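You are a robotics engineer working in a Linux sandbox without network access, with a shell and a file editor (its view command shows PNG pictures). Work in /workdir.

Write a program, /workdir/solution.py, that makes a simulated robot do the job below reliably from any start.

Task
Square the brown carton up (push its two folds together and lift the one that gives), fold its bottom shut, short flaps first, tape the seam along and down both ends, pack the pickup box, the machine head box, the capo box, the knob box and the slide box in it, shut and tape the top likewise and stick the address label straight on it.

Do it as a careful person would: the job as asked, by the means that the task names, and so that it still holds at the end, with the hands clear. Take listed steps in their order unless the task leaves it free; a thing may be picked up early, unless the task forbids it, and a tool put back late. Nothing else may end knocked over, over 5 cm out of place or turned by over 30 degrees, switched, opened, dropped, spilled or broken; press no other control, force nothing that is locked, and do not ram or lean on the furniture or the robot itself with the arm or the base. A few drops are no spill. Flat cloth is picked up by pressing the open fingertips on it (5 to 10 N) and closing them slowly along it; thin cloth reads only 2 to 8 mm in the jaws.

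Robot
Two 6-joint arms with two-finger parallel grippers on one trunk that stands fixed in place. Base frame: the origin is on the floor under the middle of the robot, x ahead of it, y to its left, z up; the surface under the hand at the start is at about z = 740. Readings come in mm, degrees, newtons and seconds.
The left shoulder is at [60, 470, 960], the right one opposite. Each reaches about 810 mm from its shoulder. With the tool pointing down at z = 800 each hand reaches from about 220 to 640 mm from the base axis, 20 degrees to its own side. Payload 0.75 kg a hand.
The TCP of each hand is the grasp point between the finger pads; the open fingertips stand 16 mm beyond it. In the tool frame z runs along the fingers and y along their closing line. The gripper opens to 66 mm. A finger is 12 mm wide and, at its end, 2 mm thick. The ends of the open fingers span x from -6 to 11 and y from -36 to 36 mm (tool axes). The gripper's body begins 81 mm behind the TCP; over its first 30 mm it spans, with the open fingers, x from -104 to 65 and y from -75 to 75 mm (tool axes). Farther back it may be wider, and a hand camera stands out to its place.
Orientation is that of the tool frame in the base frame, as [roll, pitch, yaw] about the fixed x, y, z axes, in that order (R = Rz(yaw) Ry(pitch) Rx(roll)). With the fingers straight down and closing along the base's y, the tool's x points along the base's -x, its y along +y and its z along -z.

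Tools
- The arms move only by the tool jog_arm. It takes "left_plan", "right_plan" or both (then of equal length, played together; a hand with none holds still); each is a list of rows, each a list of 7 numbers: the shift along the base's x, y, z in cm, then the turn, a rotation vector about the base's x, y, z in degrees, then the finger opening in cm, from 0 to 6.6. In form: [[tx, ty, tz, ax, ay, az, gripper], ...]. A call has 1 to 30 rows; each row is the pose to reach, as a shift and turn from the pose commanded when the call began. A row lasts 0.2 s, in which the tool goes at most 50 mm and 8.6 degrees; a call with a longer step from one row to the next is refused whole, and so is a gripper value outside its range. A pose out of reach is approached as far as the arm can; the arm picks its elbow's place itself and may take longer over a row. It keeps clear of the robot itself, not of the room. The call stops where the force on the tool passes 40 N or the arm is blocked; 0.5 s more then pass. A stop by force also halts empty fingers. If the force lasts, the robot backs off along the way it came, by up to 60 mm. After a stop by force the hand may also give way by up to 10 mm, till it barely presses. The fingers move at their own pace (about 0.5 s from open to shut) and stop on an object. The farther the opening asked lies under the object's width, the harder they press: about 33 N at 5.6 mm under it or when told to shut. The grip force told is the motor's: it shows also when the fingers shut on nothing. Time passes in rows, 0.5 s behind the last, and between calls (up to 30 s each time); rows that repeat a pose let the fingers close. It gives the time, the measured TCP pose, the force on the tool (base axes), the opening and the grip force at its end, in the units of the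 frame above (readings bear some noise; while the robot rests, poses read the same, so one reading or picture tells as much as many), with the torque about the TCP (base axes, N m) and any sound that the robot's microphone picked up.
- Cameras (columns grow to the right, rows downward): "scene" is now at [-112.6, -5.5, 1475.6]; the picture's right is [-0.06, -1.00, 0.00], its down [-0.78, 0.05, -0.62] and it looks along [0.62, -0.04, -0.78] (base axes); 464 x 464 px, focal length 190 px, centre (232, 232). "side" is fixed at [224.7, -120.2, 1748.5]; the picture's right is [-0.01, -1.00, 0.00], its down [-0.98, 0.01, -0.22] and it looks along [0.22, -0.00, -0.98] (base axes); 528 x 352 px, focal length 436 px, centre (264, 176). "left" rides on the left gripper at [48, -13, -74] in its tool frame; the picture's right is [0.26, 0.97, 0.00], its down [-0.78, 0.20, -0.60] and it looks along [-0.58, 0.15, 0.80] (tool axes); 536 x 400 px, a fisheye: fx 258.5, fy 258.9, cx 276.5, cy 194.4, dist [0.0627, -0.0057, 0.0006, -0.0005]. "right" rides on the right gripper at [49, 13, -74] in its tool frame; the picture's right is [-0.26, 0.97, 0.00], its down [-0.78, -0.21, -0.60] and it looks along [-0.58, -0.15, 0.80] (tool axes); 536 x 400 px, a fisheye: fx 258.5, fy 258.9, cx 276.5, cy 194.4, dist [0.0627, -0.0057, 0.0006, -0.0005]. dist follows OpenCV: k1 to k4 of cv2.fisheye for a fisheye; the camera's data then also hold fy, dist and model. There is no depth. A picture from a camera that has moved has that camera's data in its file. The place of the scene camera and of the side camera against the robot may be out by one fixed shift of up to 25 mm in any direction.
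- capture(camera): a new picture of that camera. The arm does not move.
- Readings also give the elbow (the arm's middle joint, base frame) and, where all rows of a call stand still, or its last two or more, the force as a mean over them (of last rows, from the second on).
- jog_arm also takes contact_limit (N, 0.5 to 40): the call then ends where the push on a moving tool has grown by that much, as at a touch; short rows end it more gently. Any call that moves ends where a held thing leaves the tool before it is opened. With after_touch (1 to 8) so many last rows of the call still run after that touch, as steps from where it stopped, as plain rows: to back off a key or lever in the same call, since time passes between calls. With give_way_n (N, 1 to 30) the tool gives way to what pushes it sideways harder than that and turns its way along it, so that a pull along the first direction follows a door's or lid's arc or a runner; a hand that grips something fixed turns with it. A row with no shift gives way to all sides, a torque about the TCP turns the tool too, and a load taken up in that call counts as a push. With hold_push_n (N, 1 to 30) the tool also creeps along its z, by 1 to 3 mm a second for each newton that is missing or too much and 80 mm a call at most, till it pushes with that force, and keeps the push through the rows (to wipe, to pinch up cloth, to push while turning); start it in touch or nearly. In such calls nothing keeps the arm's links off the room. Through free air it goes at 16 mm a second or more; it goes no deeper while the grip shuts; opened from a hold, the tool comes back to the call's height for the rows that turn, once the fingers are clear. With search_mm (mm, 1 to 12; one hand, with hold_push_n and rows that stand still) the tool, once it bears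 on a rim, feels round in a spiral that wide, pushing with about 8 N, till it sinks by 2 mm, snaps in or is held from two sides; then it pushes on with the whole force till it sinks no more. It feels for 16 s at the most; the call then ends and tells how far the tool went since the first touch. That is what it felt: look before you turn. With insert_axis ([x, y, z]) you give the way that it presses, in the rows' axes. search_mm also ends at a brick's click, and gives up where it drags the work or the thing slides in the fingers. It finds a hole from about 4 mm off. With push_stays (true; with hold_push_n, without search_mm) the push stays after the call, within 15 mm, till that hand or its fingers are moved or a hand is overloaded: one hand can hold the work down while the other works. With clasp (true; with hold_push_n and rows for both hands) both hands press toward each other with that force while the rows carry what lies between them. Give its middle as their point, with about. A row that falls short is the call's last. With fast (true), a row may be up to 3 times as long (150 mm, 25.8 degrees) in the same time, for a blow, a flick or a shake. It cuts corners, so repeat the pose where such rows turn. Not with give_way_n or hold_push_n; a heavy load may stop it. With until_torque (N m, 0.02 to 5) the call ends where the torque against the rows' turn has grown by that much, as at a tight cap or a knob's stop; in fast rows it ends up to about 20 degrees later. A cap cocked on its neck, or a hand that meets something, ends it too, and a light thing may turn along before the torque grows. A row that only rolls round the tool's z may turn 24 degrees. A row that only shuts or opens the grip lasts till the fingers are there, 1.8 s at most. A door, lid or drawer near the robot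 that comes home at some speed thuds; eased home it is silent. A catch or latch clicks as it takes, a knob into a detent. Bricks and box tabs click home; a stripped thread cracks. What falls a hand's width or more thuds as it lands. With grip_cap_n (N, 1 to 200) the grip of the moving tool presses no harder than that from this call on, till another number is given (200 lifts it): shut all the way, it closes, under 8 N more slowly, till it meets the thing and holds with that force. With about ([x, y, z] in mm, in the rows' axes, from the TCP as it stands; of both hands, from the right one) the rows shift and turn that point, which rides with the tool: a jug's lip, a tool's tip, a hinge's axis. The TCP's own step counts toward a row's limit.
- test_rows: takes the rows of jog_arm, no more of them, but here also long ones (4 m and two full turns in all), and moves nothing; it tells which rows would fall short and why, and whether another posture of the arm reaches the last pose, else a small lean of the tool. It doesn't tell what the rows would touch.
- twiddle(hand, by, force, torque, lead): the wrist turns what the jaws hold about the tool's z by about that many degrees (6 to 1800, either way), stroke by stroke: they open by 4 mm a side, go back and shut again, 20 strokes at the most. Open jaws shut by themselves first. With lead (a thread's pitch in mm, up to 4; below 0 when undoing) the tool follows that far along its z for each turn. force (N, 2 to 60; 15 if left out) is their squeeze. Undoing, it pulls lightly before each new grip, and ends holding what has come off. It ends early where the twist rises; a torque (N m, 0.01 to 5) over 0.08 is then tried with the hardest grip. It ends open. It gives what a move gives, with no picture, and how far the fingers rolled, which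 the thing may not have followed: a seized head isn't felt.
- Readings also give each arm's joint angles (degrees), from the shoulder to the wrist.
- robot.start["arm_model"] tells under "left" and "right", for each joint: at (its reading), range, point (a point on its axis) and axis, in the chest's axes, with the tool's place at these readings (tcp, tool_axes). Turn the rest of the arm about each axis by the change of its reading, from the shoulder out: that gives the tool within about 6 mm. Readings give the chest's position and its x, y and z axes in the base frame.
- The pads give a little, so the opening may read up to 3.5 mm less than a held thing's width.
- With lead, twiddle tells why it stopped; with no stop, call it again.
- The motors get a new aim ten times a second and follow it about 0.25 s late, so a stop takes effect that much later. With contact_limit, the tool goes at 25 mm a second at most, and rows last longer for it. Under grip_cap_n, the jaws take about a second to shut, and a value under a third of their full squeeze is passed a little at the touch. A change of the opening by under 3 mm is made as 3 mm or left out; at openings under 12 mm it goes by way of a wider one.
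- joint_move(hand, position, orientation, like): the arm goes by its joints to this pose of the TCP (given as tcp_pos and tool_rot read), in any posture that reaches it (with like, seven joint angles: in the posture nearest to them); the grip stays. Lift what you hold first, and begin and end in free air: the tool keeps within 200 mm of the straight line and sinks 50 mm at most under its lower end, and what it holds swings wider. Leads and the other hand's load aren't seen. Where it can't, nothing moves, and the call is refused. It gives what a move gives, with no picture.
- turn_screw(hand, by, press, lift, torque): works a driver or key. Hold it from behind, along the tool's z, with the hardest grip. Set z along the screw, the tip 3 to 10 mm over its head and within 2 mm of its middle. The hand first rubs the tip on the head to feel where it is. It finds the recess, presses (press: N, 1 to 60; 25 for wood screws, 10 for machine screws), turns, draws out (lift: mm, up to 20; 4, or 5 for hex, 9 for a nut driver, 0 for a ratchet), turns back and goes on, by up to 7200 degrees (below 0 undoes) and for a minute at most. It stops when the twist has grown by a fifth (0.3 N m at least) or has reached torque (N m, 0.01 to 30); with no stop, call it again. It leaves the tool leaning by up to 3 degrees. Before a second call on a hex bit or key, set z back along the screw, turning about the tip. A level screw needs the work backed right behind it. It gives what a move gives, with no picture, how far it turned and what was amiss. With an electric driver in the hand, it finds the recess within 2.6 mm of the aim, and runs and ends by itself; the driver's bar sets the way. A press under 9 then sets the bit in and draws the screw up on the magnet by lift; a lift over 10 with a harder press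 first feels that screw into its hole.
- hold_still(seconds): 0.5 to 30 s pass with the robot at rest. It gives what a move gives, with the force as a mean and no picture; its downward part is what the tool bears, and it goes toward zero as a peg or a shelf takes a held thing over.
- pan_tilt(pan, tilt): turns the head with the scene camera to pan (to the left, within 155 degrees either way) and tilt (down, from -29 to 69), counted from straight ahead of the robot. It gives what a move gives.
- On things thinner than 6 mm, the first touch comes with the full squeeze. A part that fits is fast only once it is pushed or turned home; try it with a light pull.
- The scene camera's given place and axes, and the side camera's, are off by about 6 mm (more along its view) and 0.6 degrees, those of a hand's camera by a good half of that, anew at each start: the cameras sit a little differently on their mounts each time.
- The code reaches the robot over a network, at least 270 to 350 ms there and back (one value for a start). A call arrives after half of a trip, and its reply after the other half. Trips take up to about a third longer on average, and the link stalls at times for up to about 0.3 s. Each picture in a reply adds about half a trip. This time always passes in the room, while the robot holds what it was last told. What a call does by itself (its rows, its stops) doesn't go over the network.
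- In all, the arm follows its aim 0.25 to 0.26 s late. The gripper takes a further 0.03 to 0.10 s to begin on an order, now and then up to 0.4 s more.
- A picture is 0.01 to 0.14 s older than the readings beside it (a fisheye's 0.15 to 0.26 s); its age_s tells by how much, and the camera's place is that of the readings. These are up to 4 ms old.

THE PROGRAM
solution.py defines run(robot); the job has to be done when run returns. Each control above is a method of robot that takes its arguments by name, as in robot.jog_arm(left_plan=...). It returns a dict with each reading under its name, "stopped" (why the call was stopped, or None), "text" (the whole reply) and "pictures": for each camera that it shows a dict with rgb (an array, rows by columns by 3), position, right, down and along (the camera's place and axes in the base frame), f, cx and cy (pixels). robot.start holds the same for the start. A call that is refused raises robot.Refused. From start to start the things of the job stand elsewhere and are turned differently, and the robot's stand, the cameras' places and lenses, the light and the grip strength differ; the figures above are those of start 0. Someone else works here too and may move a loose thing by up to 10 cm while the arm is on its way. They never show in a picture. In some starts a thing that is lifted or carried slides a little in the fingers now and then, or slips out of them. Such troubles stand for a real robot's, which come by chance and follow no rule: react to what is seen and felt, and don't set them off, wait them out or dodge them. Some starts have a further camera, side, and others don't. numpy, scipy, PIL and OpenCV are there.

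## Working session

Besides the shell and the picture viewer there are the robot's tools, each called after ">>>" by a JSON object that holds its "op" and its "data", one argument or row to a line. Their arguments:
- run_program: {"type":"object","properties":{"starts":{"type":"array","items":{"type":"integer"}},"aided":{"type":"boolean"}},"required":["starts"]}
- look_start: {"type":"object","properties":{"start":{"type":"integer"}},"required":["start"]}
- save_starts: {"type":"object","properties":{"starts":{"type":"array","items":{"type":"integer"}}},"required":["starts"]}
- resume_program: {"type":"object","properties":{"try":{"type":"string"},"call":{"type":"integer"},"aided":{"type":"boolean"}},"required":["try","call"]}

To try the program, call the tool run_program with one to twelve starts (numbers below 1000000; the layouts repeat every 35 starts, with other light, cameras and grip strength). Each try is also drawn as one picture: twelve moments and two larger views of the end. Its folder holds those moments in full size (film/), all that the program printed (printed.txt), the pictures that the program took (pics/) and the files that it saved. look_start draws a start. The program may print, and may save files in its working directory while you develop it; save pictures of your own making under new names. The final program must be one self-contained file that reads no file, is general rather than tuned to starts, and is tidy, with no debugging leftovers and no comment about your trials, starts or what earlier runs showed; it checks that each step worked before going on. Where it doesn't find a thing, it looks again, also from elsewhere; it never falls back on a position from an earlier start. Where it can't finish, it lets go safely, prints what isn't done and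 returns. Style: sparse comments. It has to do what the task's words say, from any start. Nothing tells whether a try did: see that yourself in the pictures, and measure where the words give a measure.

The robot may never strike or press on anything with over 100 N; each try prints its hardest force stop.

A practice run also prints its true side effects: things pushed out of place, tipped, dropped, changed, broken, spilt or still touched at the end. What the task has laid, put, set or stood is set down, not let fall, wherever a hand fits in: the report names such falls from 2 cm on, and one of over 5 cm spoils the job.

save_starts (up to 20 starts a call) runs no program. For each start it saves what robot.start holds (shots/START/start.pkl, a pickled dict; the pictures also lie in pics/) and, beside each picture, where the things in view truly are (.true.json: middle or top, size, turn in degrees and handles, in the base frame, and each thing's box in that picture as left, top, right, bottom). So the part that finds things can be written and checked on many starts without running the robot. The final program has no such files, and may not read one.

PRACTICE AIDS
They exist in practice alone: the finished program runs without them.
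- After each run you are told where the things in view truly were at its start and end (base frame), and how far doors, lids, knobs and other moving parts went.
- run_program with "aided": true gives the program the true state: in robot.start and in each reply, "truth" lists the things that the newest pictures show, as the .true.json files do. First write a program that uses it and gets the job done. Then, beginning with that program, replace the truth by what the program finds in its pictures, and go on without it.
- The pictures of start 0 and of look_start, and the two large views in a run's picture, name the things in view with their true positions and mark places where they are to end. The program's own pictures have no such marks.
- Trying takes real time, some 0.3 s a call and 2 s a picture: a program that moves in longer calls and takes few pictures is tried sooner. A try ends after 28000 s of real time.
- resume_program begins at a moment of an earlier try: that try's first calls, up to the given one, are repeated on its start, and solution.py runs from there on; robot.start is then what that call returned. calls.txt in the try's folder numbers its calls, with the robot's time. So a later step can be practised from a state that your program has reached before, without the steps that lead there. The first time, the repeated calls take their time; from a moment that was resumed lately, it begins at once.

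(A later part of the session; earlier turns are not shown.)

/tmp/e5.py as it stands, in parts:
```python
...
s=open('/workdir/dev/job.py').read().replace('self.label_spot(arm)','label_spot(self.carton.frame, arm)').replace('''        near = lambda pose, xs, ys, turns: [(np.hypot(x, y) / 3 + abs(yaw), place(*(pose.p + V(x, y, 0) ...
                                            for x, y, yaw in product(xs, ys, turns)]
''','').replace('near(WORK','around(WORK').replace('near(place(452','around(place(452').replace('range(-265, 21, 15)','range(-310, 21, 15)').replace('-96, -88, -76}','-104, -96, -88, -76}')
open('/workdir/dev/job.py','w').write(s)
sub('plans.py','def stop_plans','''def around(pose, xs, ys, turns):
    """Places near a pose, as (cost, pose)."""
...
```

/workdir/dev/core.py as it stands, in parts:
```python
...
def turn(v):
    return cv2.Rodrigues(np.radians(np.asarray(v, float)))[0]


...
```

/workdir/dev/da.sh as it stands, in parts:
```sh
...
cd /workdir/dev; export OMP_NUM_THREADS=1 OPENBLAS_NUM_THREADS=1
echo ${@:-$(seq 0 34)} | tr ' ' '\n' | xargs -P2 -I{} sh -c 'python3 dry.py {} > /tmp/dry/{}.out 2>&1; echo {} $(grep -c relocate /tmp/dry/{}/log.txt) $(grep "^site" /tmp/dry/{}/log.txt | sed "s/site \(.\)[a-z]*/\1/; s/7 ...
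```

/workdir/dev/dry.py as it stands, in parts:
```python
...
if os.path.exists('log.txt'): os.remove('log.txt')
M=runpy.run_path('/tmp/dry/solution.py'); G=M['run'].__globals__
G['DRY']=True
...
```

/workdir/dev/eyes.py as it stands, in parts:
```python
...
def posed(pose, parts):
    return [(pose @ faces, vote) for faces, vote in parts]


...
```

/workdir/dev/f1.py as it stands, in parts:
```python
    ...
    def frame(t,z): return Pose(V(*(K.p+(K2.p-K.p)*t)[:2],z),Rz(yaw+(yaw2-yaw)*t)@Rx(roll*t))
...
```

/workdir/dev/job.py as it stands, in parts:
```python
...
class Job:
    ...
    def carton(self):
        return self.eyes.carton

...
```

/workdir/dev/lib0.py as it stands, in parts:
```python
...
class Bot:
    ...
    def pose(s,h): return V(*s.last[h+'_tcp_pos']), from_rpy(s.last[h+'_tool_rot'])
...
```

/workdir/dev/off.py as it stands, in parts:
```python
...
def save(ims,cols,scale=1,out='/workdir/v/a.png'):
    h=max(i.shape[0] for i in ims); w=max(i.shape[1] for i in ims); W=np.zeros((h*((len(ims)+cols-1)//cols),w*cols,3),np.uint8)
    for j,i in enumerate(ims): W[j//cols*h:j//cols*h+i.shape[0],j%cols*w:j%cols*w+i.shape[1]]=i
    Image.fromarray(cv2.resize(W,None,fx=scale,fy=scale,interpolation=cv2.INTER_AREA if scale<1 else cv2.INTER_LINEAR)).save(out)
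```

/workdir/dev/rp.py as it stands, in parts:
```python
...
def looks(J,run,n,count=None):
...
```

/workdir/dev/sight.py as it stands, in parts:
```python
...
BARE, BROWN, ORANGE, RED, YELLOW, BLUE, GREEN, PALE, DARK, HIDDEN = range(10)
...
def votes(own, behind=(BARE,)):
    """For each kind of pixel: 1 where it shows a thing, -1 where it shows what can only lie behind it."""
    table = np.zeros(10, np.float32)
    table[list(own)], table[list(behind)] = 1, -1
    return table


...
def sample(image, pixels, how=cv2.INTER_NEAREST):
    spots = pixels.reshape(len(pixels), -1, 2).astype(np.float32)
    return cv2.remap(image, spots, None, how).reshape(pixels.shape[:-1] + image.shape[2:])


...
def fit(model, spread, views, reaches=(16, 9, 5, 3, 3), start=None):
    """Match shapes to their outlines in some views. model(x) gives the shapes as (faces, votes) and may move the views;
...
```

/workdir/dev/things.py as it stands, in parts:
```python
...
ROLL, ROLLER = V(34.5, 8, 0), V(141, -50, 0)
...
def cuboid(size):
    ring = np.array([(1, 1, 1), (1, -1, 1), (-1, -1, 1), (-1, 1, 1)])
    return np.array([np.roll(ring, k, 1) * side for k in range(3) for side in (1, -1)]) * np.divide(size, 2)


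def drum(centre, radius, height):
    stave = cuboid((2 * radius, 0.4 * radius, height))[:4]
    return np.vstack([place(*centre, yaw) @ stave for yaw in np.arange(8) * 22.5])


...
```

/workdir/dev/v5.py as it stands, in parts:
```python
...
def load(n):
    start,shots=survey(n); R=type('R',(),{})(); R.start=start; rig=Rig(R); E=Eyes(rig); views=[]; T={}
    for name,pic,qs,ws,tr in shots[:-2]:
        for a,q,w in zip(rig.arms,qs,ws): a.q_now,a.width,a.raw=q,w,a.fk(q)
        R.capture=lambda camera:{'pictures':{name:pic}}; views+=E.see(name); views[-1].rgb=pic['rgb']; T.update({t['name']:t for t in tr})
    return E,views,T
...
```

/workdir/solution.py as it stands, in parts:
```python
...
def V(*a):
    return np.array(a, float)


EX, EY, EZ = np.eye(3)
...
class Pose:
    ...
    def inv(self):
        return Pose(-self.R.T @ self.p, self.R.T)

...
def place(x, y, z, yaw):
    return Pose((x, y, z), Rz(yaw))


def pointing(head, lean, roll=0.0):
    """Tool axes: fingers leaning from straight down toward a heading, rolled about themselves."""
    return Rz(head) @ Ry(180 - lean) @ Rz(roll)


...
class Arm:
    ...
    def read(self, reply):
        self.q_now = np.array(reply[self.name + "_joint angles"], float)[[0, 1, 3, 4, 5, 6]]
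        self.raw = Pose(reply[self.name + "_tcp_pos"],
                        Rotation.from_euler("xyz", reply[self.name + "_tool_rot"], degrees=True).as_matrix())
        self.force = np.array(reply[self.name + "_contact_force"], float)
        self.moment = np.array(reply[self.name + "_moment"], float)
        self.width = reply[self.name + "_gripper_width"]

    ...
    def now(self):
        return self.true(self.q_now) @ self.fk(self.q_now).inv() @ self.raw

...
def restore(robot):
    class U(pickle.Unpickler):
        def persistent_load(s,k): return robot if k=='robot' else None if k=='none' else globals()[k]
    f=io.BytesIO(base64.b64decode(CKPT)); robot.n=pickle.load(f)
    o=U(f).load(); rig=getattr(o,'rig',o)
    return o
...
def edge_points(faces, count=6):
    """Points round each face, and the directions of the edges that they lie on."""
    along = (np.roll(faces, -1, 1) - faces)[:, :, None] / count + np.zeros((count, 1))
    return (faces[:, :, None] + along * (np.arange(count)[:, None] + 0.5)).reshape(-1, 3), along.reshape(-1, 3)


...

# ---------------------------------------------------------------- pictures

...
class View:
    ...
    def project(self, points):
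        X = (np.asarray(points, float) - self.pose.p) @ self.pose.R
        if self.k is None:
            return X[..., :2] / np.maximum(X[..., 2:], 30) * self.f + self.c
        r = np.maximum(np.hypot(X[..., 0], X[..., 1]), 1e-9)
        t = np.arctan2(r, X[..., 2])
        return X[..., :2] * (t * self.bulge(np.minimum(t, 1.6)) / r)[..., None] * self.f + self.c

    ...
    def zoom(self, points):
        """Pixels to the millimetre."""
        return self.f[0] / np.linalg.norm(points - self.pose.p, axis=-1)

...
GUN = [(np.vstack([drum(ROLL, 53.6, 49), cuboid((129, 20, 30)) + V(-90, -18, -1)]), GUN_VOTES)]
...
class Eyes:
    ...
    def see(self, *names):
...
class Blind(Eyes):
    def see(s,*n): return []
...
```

```bash
cd /workdir/runs; grep "gun\|^tape\|^span\|^steady" 072_start20/log.txt | cut -c1-128 | head -14; grep -A9 "relocate slide" 074_start26/log.txt | cut -c1-150 | head -12; ls 074_start22/pics | awk -F_ '$1>=352 && $1<=372' | tr '\n' ' '
```

```text
  see gun #339 54/5 [ 578.  -497.9  769. ] 7 
  see gun #347 93/5 [ 578.6 -498.7  769. ] 8 err[-5.4 -3.7  0. ] 0.7 
  see gun #352 105/5 [ 578.  -499.1  769. ] 8 err[-6.  -4.1  0. ] 0.8 
gun gripped #354 r e[-0.4  1.2  1. ] F[-2.4 -2.5  1.4] w22  | C[316, -228, 871] yaw-54 tilt90 bbf=45.5 ftf=0.5 lbf=88.8 lw=87.6 
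  see gun #361 49/32 [ 522.9 -388.2 1081.4] 124 err[-8.1 -7.2 -3.6] -2.8 [4.  1.2]
span #367 l e[ 6.1 -3.8 31.9] F[ 3.3 -1.5 15.1] w66  | C[315, -229, 871] yaw-54 tilt90 bbf=90 fbf=90 lbf=89.7 lw=87.6 rbf=89.7 
tape #376 r e[ 9.8 -3.5 -1. ] F[ 6.  -0.3 -7.4] w23 roller[113.9  -3.8 -38.5] 1rip  | C[313, -225, 871] yaw-53 tilt90 bbf=90.1 f
tape #377 r e[ 9.5 -2.8 -1.2] F[ 5.5 -0.1 -7.4] w23 roller[114.   -2.9  -9.8] 2rip  | C[313, -225, 871] yaw-53 tilt90 bbf=90.1 f
tape #378 r e[-0.3 -0.7  0.1] F[-3.2 -4.1 -6.5] w23 roller[116.6  -0.9   3.7] 2rip  | C[313, -225, 871] yaw-53 tilt90 bbf=90.1 f
tape #379 r e[-0.2 -0.3  0.1] F[-3.3 -3.8 -6.7] w22 roller[123.7  -0.4  14.2] 2rip  | C[313, -225, 871] yaw-53 tilt90 bbf=90.1 f
tape #380 r e[ 0.5 -0.4 -2.4] F[ 0.6 -0.4 -6.8] w22 roller[121.7  -1.9  19.4] 2rip  | C[313, -225, 871] yaw-53 tilt90 bbf=90.1 f
tape #381 r e[ 0.1 -0.7 -1.2] F[ 3.5  4.1 -1.7] w22 roller[111.4  -0.8  19.6] 2rip  | C[313, -225, 871] yaw-53 tilt90 bbf=90.1 f
tape #382 r e[-2.8 -1.3  9.5] F[4.2 3.9 4.8] w22 roller[102.5   4.1  13. ] 3rip  | C[313, -225, 871] yaw-53 tilt90 bbf=90.2 fbf=
tape #383 r e[-0.4 -1.5  8.6] F[2.8 3.5 3.7] w22 roller[30.5  4.5 12.3] 5rip  | C[313, -225, 871] yaw-53 tilt90 bbf=90.2 fbf=90.
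relocate slide box right [ 628.1 -151.7  756. ] [360. 145. 756.] -120.00000000000001
begin aim left 2.3 [0] 20 [  32.    -0.6   99.4 -142.5  -64.2  115.1]
begin pick right 22.6 [0] 1 [ 36.   53.4  48.3 -23.3  55.6  43.7]
  see slide box #97 65/2 [ 628.6 -150.   756. ] 179 err[-6.4 -1.   0. ] -0.4 [72. 32. 32.]
  see slide box #104 41/2 [ 656.  -102.9  756. ] 177 err[-10.   -1.9   0. ] -0.0 [72. 32. 32.]
  see pickup box #109 22/5 [346.2 266.4 759. ] 91 err[-4.8 -1.6  0. ] 0.8 [88. 52. 38.]
  see machine head box #109 67/0 [415.1 -20.3 756. ] 81 err[-4.9 -1.3  0. ] -0.1 [96. 52. 32.]
  see capo box #109 64/0 [ 315.  -139.7  753. ] 178 err[-5.  -1.7  0. ] -0.4 [78. 42. 26.]
  see knob box #109 32/0 [ 464.6 -166.4  754. ] 80 err[-5.4 -1.4  0. ] -0.6 [56. 40. 28.]
  see slide box #109 62/7 [ 659.1 -103.   756. ] 177 err[-6.9 -2.   0. ] 0.4 [72. 32. 32.]
--
relocate slide box right [ 602.3 -138.4  756. ] [420. 100. 756.] -120.00000000000001
356_scene.json 356_scene.png 357_side.json 357_side.png 358_left.json 358_left.png 359_right.json 359_right.png 360_scene.json 360_scene.png 361_side.json 361_side.png 362_right.json 362_right.png 366_scene.json 366_scene.png 367_side.json 367_side.png 368_right.json 368_right.png 370_scene.json 370_scene.png 371_side.json 371_side.png 372_right.json 372_right.png 
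```

```bash
cd /workdir/runs; ls 072_start20/pics | awk -F_ '$1>=360 && $1<=378' | grep png | tr '\n' ' '; grep -n "" 074_start22/calls.txt | sed -n '352,356p;373,378p' | cut -c1-150; python3 -c "
from PIL import Image
import glob
fs=['074_start22/pics/359_right.png','074_start22/pics/358_left.png']+[f for f in sorted(glob.glob('072_start20/pics/36[0-6]_[lr]*.png'))][:2]
print(fs)
m=Image.new('RGB',(1072,800))
for i,f in enumerate(fs): m.paste(Image.open(f).convert('RGB'),(i%2*536,i//2*400))
m.save('../v/a.png')"
```

```text
362_scene.png 363_side.png 364_left.png 365_right.png 366_scene.png 367_side.png 368_right.png 374_scene.png 375_side.png 376_right.png 352:352 707.5 s capture
353:353 708.1 s capture
354:354 708.6 s capture
355:355 709.2 s capture
356:356 709.8 s capture
373:373 747.5 s jog_arm
374:374 749.6 s jog_arm
375:375 751.7 s jog_arm
376:376 754.3 s jog_arm
377:377 755.8 s jog_arm
378:378 757.1 s jog_arm
['074_start22/pics/359_right.png', '074_start22/pics/358_left.png', '072_start20/pics/364_left.png', '072_start20/pics/365_right.png']
```

View /workdir/v/a.png

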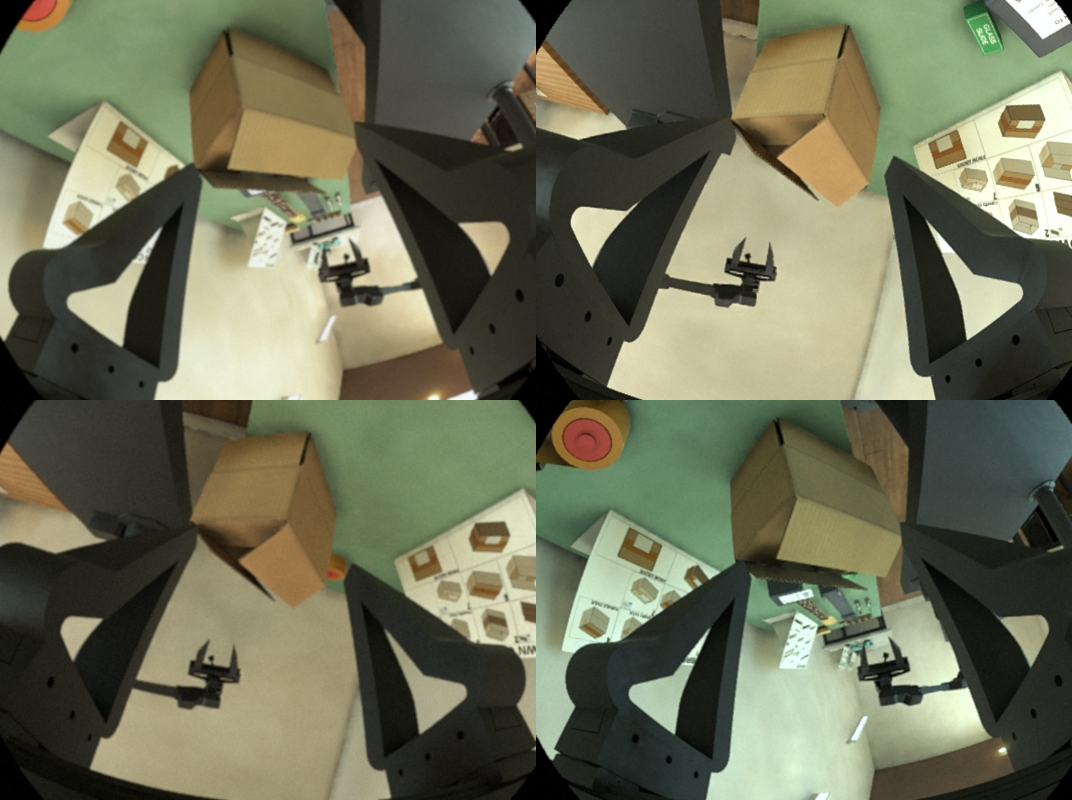

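```bash
cd /workdir/runs; cat > ../dev/pic.py <<'E'
# pic.py run out_scale items(n[:cam])...  -> /workdir/v/a.png ; n = call number of capture
import sys,glob,pickle
from PIL import Image
run=glob.glob('/workdir/runs/'+sys.argv[1]+'*')[0]; f=open(run+'/looks.pkl','rb'); L=[]
while True:
    try: L.append(pickle.load(f)[:2])
    except EOFError: break
P=sorted(glob.glob(run+'/pics/*.png'),key=lambda p:(int(p.split('/')[-1].split('_')[0]),p)); P=[p for p in P if not p.split('/')[-1].startswith('000_')]
if __name__=='__main__':
    if len(P)!=len(L): print('counts',len(P),len(L))
    M=dict(zip([l[0] for l in L][::-1],P[::-1])); ims=[]
    for it in sys.argv[2:]:
        n,*crop=it.split(':'); im=Image.open(M[int(n)]).convert('RGB'); print(M[int(n)].split('/')[-1],end=' ')
        if crop: x,y,s=map(int,crop); im=im.crop((x-s,y-s*3//4,x+s,y+s*3//4))
        ims.append(im.resize((480,int(480*im.size[1]/im.size[0])),Image.LANCZOS))
    c=min(3,len(ims)); h=max(i.size[1] for i in ims); m=Image.new('RGB',(480*c,h*((len(ims)+c-1)//c)))
    for i,im in enumerate(ims): m.paste(im,(i%c*480,i//c*h))
    m.save('/workdir/v/a.png')
E
python3 ../dev/pic.py 074_start22 353 354 355; ls 074_start22/pics | tail -4
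```

```text
379_side.png 380_left.png 381_right.png 413_left.json
413_left.png
414_right.json
414_right.png
```

View /workdir/v/a.png

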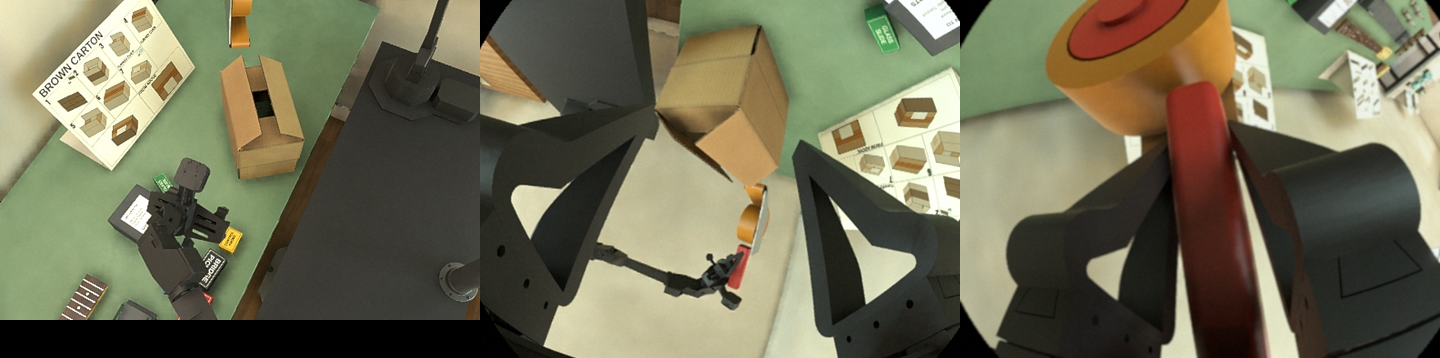

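```bash
cd /workdir/runs; python3 - <<'E'
import pickle
f=open('074_start22/looks.pkl','rb')
while True:
    try: n,c,R,T=pickle.load(f)
    except EOFError: break
    if n in (346,355,366):
        for t in T:
            if 'gun' in t['name'] or 'tape' in t['name']: print(n,c,{k:v for k,v in t.items() if k not in('box',)})
E
grep -n "rip\|snap\|stuck\|tape" /workdir/start0/pics/000_scene.json | head -3; grep "^tape\|^off" 074_start22/log.txt | sed -n '11,13p' | cut -c1-140; grep -h "^tape" 06[0-9]*/log.txt | grep "roller\[1[0-9][0-9].[0-9] .*-[345][0-9]\." | cut -c1-100 | head -12
```

```text
346 right {'name': 'red tape gun', 'centre': [528.0, -562.0, 769.0], 'size': [307.0, 125.0, 58.0], 'yaw': -4.0, 'tilt': 0, 'foot_top_z': [740.0, 798.0], 'handles': [[434.0, -573.0, 769.0]]}
355 right {'name': 'red tape gun', 'centre': [548.0, -379.0, 1087.0], 'size': [307.0, 125.0, 58.0], 'yaw': 101.0, 'tilt': 97, 'foot_top_z': [921.0, 1254.0], 'handles': [[542.0, -391.0, 1182.0]]}
366 left {'name': 'red tape gun', 'centre': [548.0, -379.0, 1087.0], 'size': [307.0, 125.0, 58.0], 'yaw': 101.0, 'tilt': 97, 'foot_top_z': [921.0, 1254.0], 'handles': [[543.0, -391.0, 1182.0]]}
tape #391 r e[4.  1.9 5.6] F[ 5.  -3.4 -4.1] w28 roller[-32.5   3.7   8.8] 1rip  | C[239, -160, 871] yaw-58 tilt90 bbf=89 btf=-0.7 fbf=38.4 
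tape #392 r e[1.9 2.5 3.3] F[ 6.9 -4.7 -4.1] w24 roller[-96.7   3.6   7. ] 1rip snap | C[239, -160, 871] yaw-58 tilt90 bbf=83.8 btf=-0.7 fbf
tape #393 r e[1.8 1.8 3.6] F[ 9.7 -5.1 -4. ] w24 roller[-119.7    1.6    7. ] 1rip snap | C[239, -160, 871] yaw-58 tilt90 bbf=81.3 btf=-0.7 
tape t536 r e[-0.2 -1.7 -0.5] F[ 3.4  4.4 -3.5] w22 roller[138.3  -2.9 -48.7] 0rip  | C[313, -229, 8
tape t538 r e[ 8.6 -5.5  0.4] F[ 8.2  3.9 -2.8] w22 roller[129.3  -5.5 -50.2] 0rip  | C[313, -229, 8
tape t540 r e[ 7.7 -3.8 -1.9] F[ 4.3  0.1 -7.8] w22 roller[129.3  -5.3 -58. ] 0rip  | C[313, -229, 8
tape t541 r e[ 7.4 -3.9 -1. ] F[ 3.8  1.  -7.1] w22 roller[128.8  -5.3 -49.1] 0rip  | C[313, -228, 8
tape t542 r e[ 7.3 -4.  -0.9] F[ 3.6  0.7 -6.6] w22 roller[128.6  -5.3 -40.9] 0rip  | C[312, -228, 8
tape t537 r e[ 1.9 -2.5 -1.6] F[ 4.3  4.  -3.2] w22 roller[141.3  -3.7 -56.2] 0rip  | C[313, -229, 8
tape t539 r e[11.9 -4.9  0. ] F[ 9.7  4.1 -3. ] w22 roller[123.2  -5.3 -58. ] 0rip  | C[313, -229, 8
tape t540 r e[ 9.7 -4.3 -1. ] F[ 5.5  0.4 -7.5] w22 roller[120.1  -5.7 -48.7] 0rip  | C[313, -229, 8
tape t542 r e[10.  -4.3 -1.2] F[ 4.5 -0.1 -7.6] w22 roller[119.8  -5.6 -38.6] 1rip  | C[313, -229, 8
tape t1316 r e[10.5 -2.3  2.5] F[ 7.1  0.5 -7.3] w23 roller[117.7  -1.5 -36.1] 2rip snap | C[435, -1
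```

```bash
cd /workdir/dev; cat > rp.py <<'E'
# offline replay helpers
import sys,glob,pickle,json,runpy,base64,os,numpy as np,cv2
from PIL import Image
os.chdir('/tmp/dry')
G=runpy.run_path('/tmp/dry/solution.py')['run'].__globals__; globals().update(G)
class Replay:
    Refused=Exception
    def __init__(s,name):
        s.run=glob.glob('/workdir/runs/'+name+'*')[0]; f=open(s.run+'/looks.pkl','rb'); L=[]
        while True:
            try: L.append(pickle.load(f))
            except EOFError: break
        P=sorted(glob.glob(s.run+'/pics/*.png'),key=lambda p:(int(p.split('/')[-1].split('_')[0]),p)); P=[p for p in P if '/000_' not in p]
        s.L={l[0]:(*l[1:],p) for l,p in zip(L[::-1],P[::-1])}; s.start={}
    def job(s,ck):
        G['CKPT']=base64.b64encode(open(f'{s.run}/ck_{ck}.pkl','rb').read()); s.J=restore(s); return s.J
    def capture(s,camera):
        c,R,T,p=s.L[s.at]; d=json.load(open(p[:-3]+'json')); d['rgb']=np.array(Image.open(p).convert('RGB'))
        return {'pictures':{c:d}}
    def views(s,*ns):
        out=[]; s.T={}
        for n in ns:
            s.at=n; c,R,T,p=s.L[n]
            if R:
                for a in s.J.rig.arms: a.read(R); a.q=a.q_now
            s.T.update({t['name']:t for t in T or []}); out+=s.J.eyes.see(c)
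        return out
    def batch(s,n):
        ns=[n]
        while ns[0]-1 in s.L and s.L[ns[0]-1][0] not in [s.L[k][0] for k in ns]: ns.insert(0,ns[0]-1)
        return s.views(*ns)
PAL=np.array([(60,110,70),(150,110,60),(255,140,0),(220,0,0),(255,255,0),(0,80,255),(0,255,0),(235,235,235),(20,20,20),(120,0,140)],np.uint8)
def draw(views,shapes=(),at=None,half=110,kinds=True,size=400,both=False):
    rows=[]
    for mode in ((0,1) if both else (int(kinds),)):
      ims=[]
      for v in views:
        im=PAL[v.kind] if mode else np.clip(v.colour*np.array([90,110,85]),0,255).astype(np.uint8)
        c=v.project(at) if at is not None else np.array(im.shape[1::-1])/2; h=half*(v.zoom(at) if at is not None else 1); k=size/2/h
        M=np.array([[k,0,size/2-k*c[0]],[0,k,size/2-k*c[1]]]); im=cv2.warpAffine(im,M,(size,size),flags=cv2.INTER_NEAREST if mode else cv2.INTER_CUBIC)
        for faces,col in zip(shapes,[(0,255,255),(255,0,255),(255,255,255)]):
            p,al=edge_points(faces); px=(v.project(p-al/2)-c)*k+size/2; m=np.zeros((size,size),np.uint8)
            for poly in px.reshape(len(faces),-1,2): cv2.fillPoly(m,[np.round(poly).astype(np.int32)],1)
            cv2.drawContours(im,cv2.findContours(m,cv2.RETR_LIST,cv2.CHAIN_APPROX_NONE)[0],-1,col,1)
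        ims.append(im)
      rows.append(np.hstack(ims))
    Image.fromarray(np.vstack(rows)).save('/workdir/v/a.png')
E
cat > /tmp/g1.py <<'E'
exec(open('/workdir/dev/rp.py').read())
R=Replay('074_start22'); J=R.job(5); a=J.right
R.batch(346); gun=place(532.2,-558.8,769,-3); hold=gun.inv()@(a.now-EZ*48)
hold=Pose((-52,-18.4,2),pointing(0,48,180))
vs=R.batch(355); print([v.name for v in vs],a.q_now,a.offset)
g=a.now@hold.inv(); print(g.p,R.T['red tape gun']['centre'],g@V(-93,-17.5,0))
draw(vs[:3],[g@GUN[0][0]],g@V(40,0,0),210,both=True)
E
python3 /tmp/g1.py
```

```text
['scene', 'side', 'left', 'right'] [ -3.1   8.4  73.8  36.8  74.8 -36.4] [ 0.3 -0.2 -0.1 -0.  -0.3 -2.6]
[ 541.7 -379.5 1088.3] [548.0, -379.0, 1087.0] [ 545.7 -383.5 1182.8]
```

View /workdir/v/a.png

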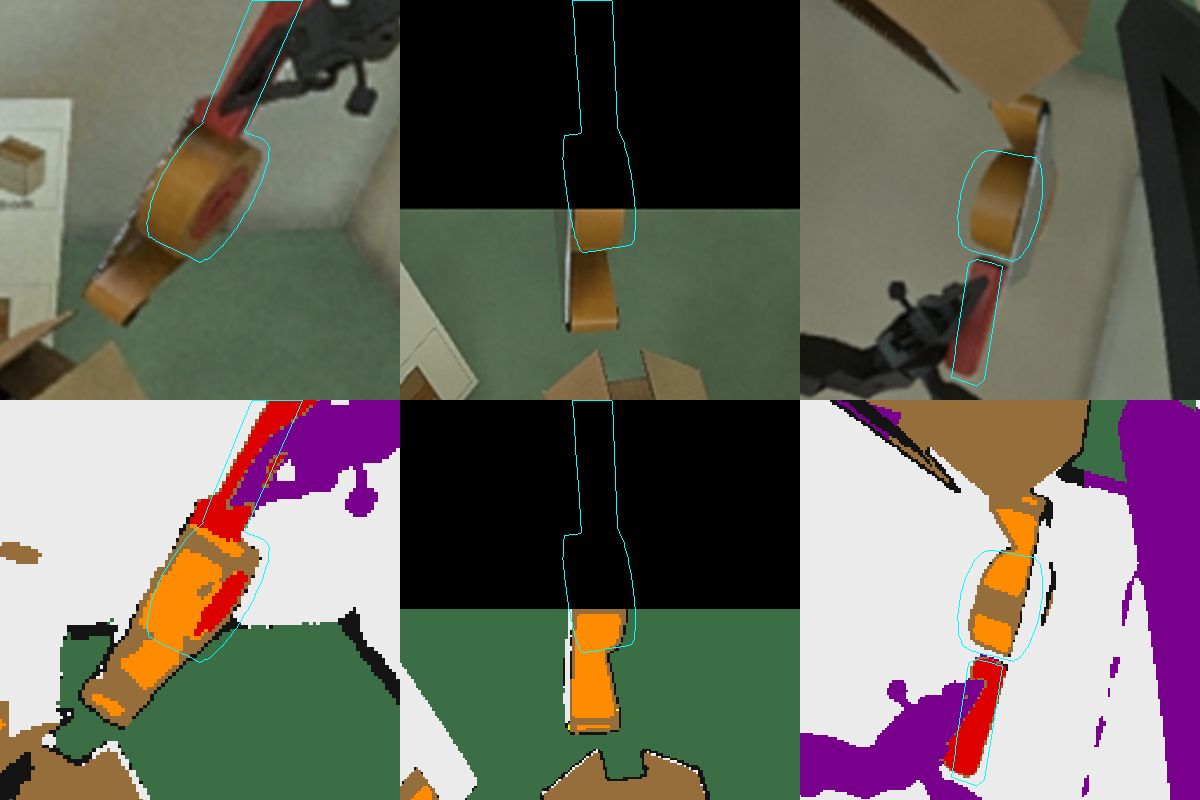

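```bash
cd /workdir/dev; cat > /tmp/g2.py <<'E'
exec(open('/workdir/dev/rp.py').read())
R=Replay('074_start22'); J=R.job(5); a=J.right
gun=place(532.2,-558.8,769,-3); ims=[]
vs=R.batch(336)+R.batch(342)[-1:]
for v in vs:
  print(v.name,gun.inv()@v.pose.p)
for v,z in ((vs[1],24),(vs[-1],24)):
    X,Y=np.meshgrid(np.arange(-40,180,0.4),np.arange(80,-90,-0.4)); P=gun@np.dstack([X,Y,0*X+z])
    im=np.clip(sample(v.colour,v.project(P),cv2.INTER_CUBIC)*np.array([110,135,105]),0,255).astype(np.uint8)
    px=lambda x,y:(int((x+40)/0.4),int((80-y)/0.4))
    for x in range(-40,180,20):
        for y in range(-80,81,20): cv2.circle(im,px(x,y),1,(0,255,255),-1)
    cv2.circle(im,px(*ROLL[:2]),int(53.6/0.4),(255,255,255)); cv2.circle(im,px(*ROLLER[:2]),30,(255,255,255)); ims.append(im)
Image.fromarray(np.hstack(ims)).save('/workdir/v/a.png')
E
python3 /tmp/g2.py
```

```text
scene [-688.6  511.5  709.2]
side [-421.   929.6 1102.7]
right [-203.9  -13.9  361.4]
right [-95.6 -31.9 178.4]
```

View /workdir/v/a.png

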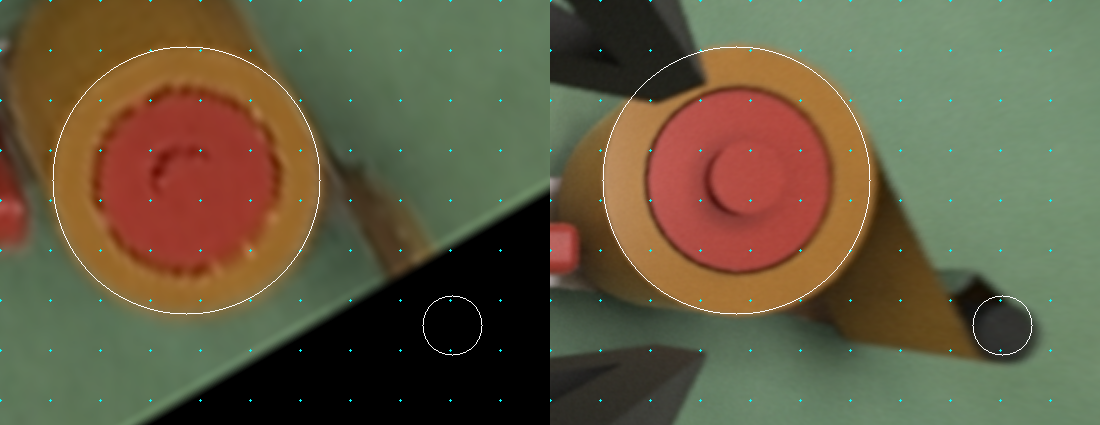

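```bash
cd /workdir/dev; cat > /tmp/g3.py <<'E'
exec(open('/workdir/dev/rp.py').read())
R=Replay('074_start22'); J=R.job(5); a=J.right
hold=Pose((-52,-18.4,2),pointing(0,48,180))
body=np.vstack([drum(ROLL,53.6,49),cuboid((129,20,30))+V(-90,-18,-1),place(107,-13,0,-61.3)@cuboid((106,1,48)),drum(ROLLER,11,48)])
P=[(body,votes([RED,ORANGE,BROWN],(BARE,PALE)))]
for n in (355,366):
  vs=R.batch(n); t=R.T['red tape gun']
  for use in ([0,1,2,3],[0,2,3],[0,1,2],[0,2]):
    moved=lambda x: hold@Pose(x[:3],turn(x[3:])).inv()
    try: V_=[vs[i] for i in use]
    except IndexError: continue
    x,met,missed=fit(lambda x: posed(a.now@moved(x).inv(),P),V(6,3,6,4,8,4),V_,(16,12,9,5,3,3))
    g=a.now@moved(x).inv(); print(n,[v.name[:2] for v in V_],x,round(met),round(missed),g.p-t['centre'],g@V(-93,-17.5,0)-t['handles'][0],round(np.degrees(np.arccos(g.R[2,2])),1),round(g.yaw), J.carton.frame.inv()@(g@ROLLER),J.carton.frame.R.T@g.R[:,2]*57.3)
    if n==355 and use==[0,2,3]: draw(vs,[g@body],g@V(40,0,0),200,kinds=False,size=330)
E
python3 /tmp/g3.py
```

```text
355 ['sc', 'si', 'le', 'ri'] [ 3.5 -2.4  2.9 -0.3 -7.3 -0.9] 202 55 [-0.4  2.1 -2.9] [-0.2  3.  -4.1] 96.9 102 [171.2  19.2  37.9] [ -0.2 -56.9  -6.9]
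355 ['sc', 'le', 'ri'] [ 3.3 -2.2  3.1  0.4 -7.7 -0.4] 161 43 [-0.2  2.3 -2.9] [-0.4  3.3 -4.1] 97.1 100 [171.7  21.3  37.9] [ -1.2 -56.8  -7.1]
355 ['sc', 'si', 'le'] [ 3.9 -4.5  1.6  5.9 -5.5 10.8] 159 71 [-5.9 -1.9 -3.6] [ 2.3 -0.6 -4.6] 91.7 111 [166.5  19.7  41.4] [-12.2 -56.   -1.7]
355 ['sc', 'le'] [ 4.  -4.   1.8  9.8 -4.7 16.7] 149 65 [-8.9 -2.1 -3.8] [ 2.6 -0.6 -4.9] 89.0 113 [164.9  21.8  42.2] [-18.5 -54.2   1. ]
366 ['sc', 'si', 'le'] [ 1.3 -4.8  2.8 -1.9 -7.1 -0.3] 209 52 [ 3.   1.6 -4.2] [ 4.4  0.6 -5.6] 96.7 106 [169.8  20.   39. ] [  0.3 -56.9  -6.7]
366 ['sc', 'le'] [ 2.  -5.   3.2 -2.4 -7.4 -0.1] 170 35 [ 2.7  2.  -5. ] [ 4.3  0.  -6.4] 96.9 106 [168.3  20.5  39.1] [  0.3 -56.9  -6.9]
```

View /workdir/v/a.png

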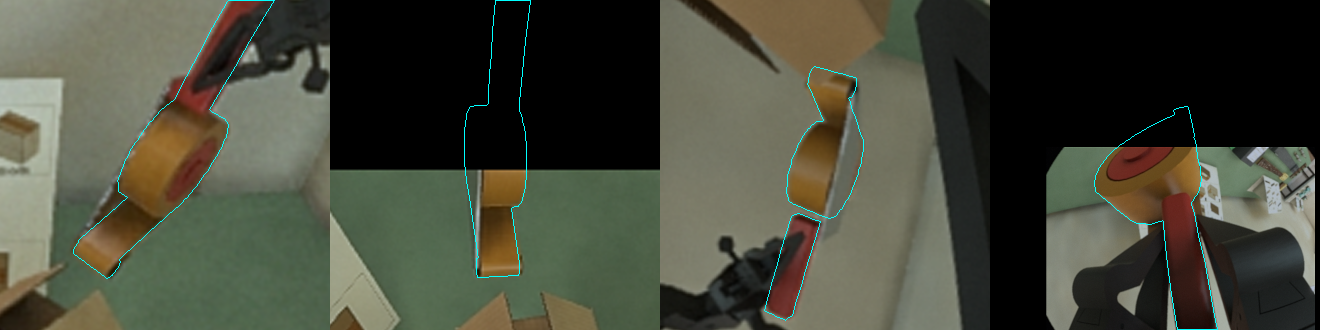

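```bash
cd /workdir/dev; wc -l *.py; ls /workdir/runs | tail -5; cat mk.sh; cat stub.py; cat /tmp/ed.py
```

```text
   107 aid.py
   593 base.py
    24 cam.py
    15 cart.py
     8 ck.py
    22 clasp.py
    35 col.py
   525 core.py
    10 dbg.py
    49 dry.py
   464 eyes.py
    24 f1.py
     6 f2.py
     8 f3.py
    17 f4.py
    19 feas.py
     1 first.py
    52 flap.py
     8 gp.py
    15 gunlib.py
    15 gunpos.py
   697 job.py
    32 kin.py
    30 lay.py
    48 lib0.py
    18 mont.py
    12 off.py
    17 ortho.py
    18 pic.py
   260 plans.py
    47 rp.py
   160 sight.py
    51 stub.py
     4 t1.py
     4 t2.py
    12 t3.py
    12 t4.py
     5 t5.py
    29 t6.py
    90 things.py
    10 v1.py
    48 v2.py
    17 v3.py
    21 v4.py
    14 v5.py
    12 v6.py
    21 v7.py
     6 v8.py
    10 v9.py
  3722 total
073_start26
073_start3
074_start22
074_start26
074_start3
#!/bin/bash
# mk.sh [-c ckpt.pkl] [-l last] files...
cd /workdir/dev; CK=None; LAST=99
if [ "$1" = "-c" ]; then CK="'$(base64 -w0 /workdir/$2)'"; python3 -c "import pickle;print('resume at call',pickle.load(open('/workdir/$2','rb')))"; shift; shift; fi
if [ "$1" = "-l" ]; then LAST=$2; shift; shift; fi
(cat core.py aid.py; echo "CKPT=$CK; LAST=$LAST"; cat things.py sight.py eyes.py plans.py job.py "$@") > ../solution.py; python3 -m py_compile ../solution.py; cp ../solution.py /tmp/dry/
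def note(job,tag,*arms,roller=False):
    rig=job.rig; F=job.carton.frame; x=''
    if roller: x=f"roller{F.inv()@(job.right.now@job.hold.inv()@ROLLER)} {job.heard().count('rip')}rip {'snap'*job.heard().count('snap')}"
    log(f"{tag} #{rig.robot.n}",*[f"{a.name[0]} e{F.R.T@(a.now.p-a.aim.p)} F{F.R.T@a.force} w{a.width:.0f}" for a in arms],x,'|',re.sub(r' (bw|rw)=[-0-9.]*','',cstate(rig.reply)))
def check(name,m,*more):
    T=Counted.T; s=f"  see {name} #{Counted.last} {m.met:.0f}/{m.missed:.0f}"; p=m.thing
    if name=='carton':
        g=lambda n: T.get('brown carton '+n,{}).get('now'); fl=('left','right','back','front') if p.floored and p.standing else ('left','right','front','back'); t=T.get('brown carton inside')
        s+=f" {p.frame.p} {p.frame.yaw:.0f} {'S' if p.standing else 'L'} skew {p.skew:.0f}({g('left wall')}) flaps {np.round(p.flaps)}({[g(n+(' top flap' if p.floored else ' bottom flap')) for n in fl]})"
        if t:
            G=place(*t['top'][:2],TABLE,t['yaw']); fr=G@Pose((82*cosd(p.skew),0,0)) if p.standing else G@Pose((0,-44 if p.floored else 44,0))
            s+=f" err{(p.frame.p-fr.p)[:2]} {wrap(p.frame.yaw-fr.yaw):.1f}"
    elif p is not None:
        k,o,per={'gun':('red tape gun',0,360),'label':('address label',90,360)}.get(name,(name,0,180)); t=T.get(k)
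        s+=f" {p.p} {p.yaw:.0f}"+(f" err{p.p-t['centre']} {wrap(p.yaw-t['yaw']-o,per):.1f}" if t else '')+' '+' '.join(str(np.round(a,1)) for a in more)
    log(s)
class Blind(Eyes):
    def see(s,*n): return []
    def survey(s):
        T=truth(s.rig.robot.start); s.free=(GRID[...,0]>262)&(GRID[...,0]<680)&(GRID[...,1]<560); pts=[]
        for n,t in T.items():
            if n in BOXES: s.put_box(n,place(*t['centre'],t['yaw']))
        t=T['address label']; s.put_label(place(*t['centre'],t['yaw']+90)); t=T.get('red tape gun',dict(centre=(540,-560,769),yaw=5)); s.put_gun(place(*t['centre'],t['yaw']))
        t=T['brown carton inside']; s.carton=Carton(place(*t['top'][:2],TABLE,t['yaw'])@Pose((0,44,0)),skew=2); s.expect()
        P=s.rig.robot.start.get('clutter')
        if P is not None: s.room.clutter=cKDTree(P[0]); s.free=P[1]
    def look_at_gun(s): return s.gun
    def look_at_label(s): return s.label
    def label_on_feeder(s): return False
    def label_on_carton(s,p): return True
    def seam_taped(s): return True
    def gun_in_hand(s,arm,hold): return hold
    def look_at_boxes(s,v=None): pass
    def look_at_box(s,n,arm): return s.boxes[n]
    def box_in_hand(s,n,arm,hold): return hold
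    def look_at_carton(s,v=None): s.expect(); return s.carton
FIRST=0
def run(robot):
    global Eyes
    if DRY: Eyes=Blind
    robot=Counted(robot)
    job=restore(robot) if CKPT else Job(robot)
    if DRY: job.eyes.__class__=Blind
    steps=job.steps()
    for k in range(FIRST if FIRST else getattr(job,'next',0),min(len(steps),LAST+1)):
        log('=====',k,steps[k][0],'t',job.rig.reply['clock'],'call',robot.n); 
        try: steps[k][1]()
        except Trouble as e:
            if DRY: raise
            print('TROUBLE',k,e); return
        job.next=k+1; checkpoint(str(k+1),job,robot)
import sys
def sub(f,a,b,n=1):
    s=open('/workdir/dev/'+f).read()
    if s.count(a)<1: print('MISSING',f,a[:60]); return
    if s.count(a)>n: print('MANY',f,s.count(a),a[:60]); return
    open('/workdir/dev/'+f,'w').write(s.replace(a,b))
def between(f,a,z,b):
    s=open('/workdir/dev/'+f).read(); i=s.index(a); j=s.index(z,i+len(a)) if z else len(s)
    open('/workdir/dev/'+f,'w').write(s[:i]+b+s[j:])
```

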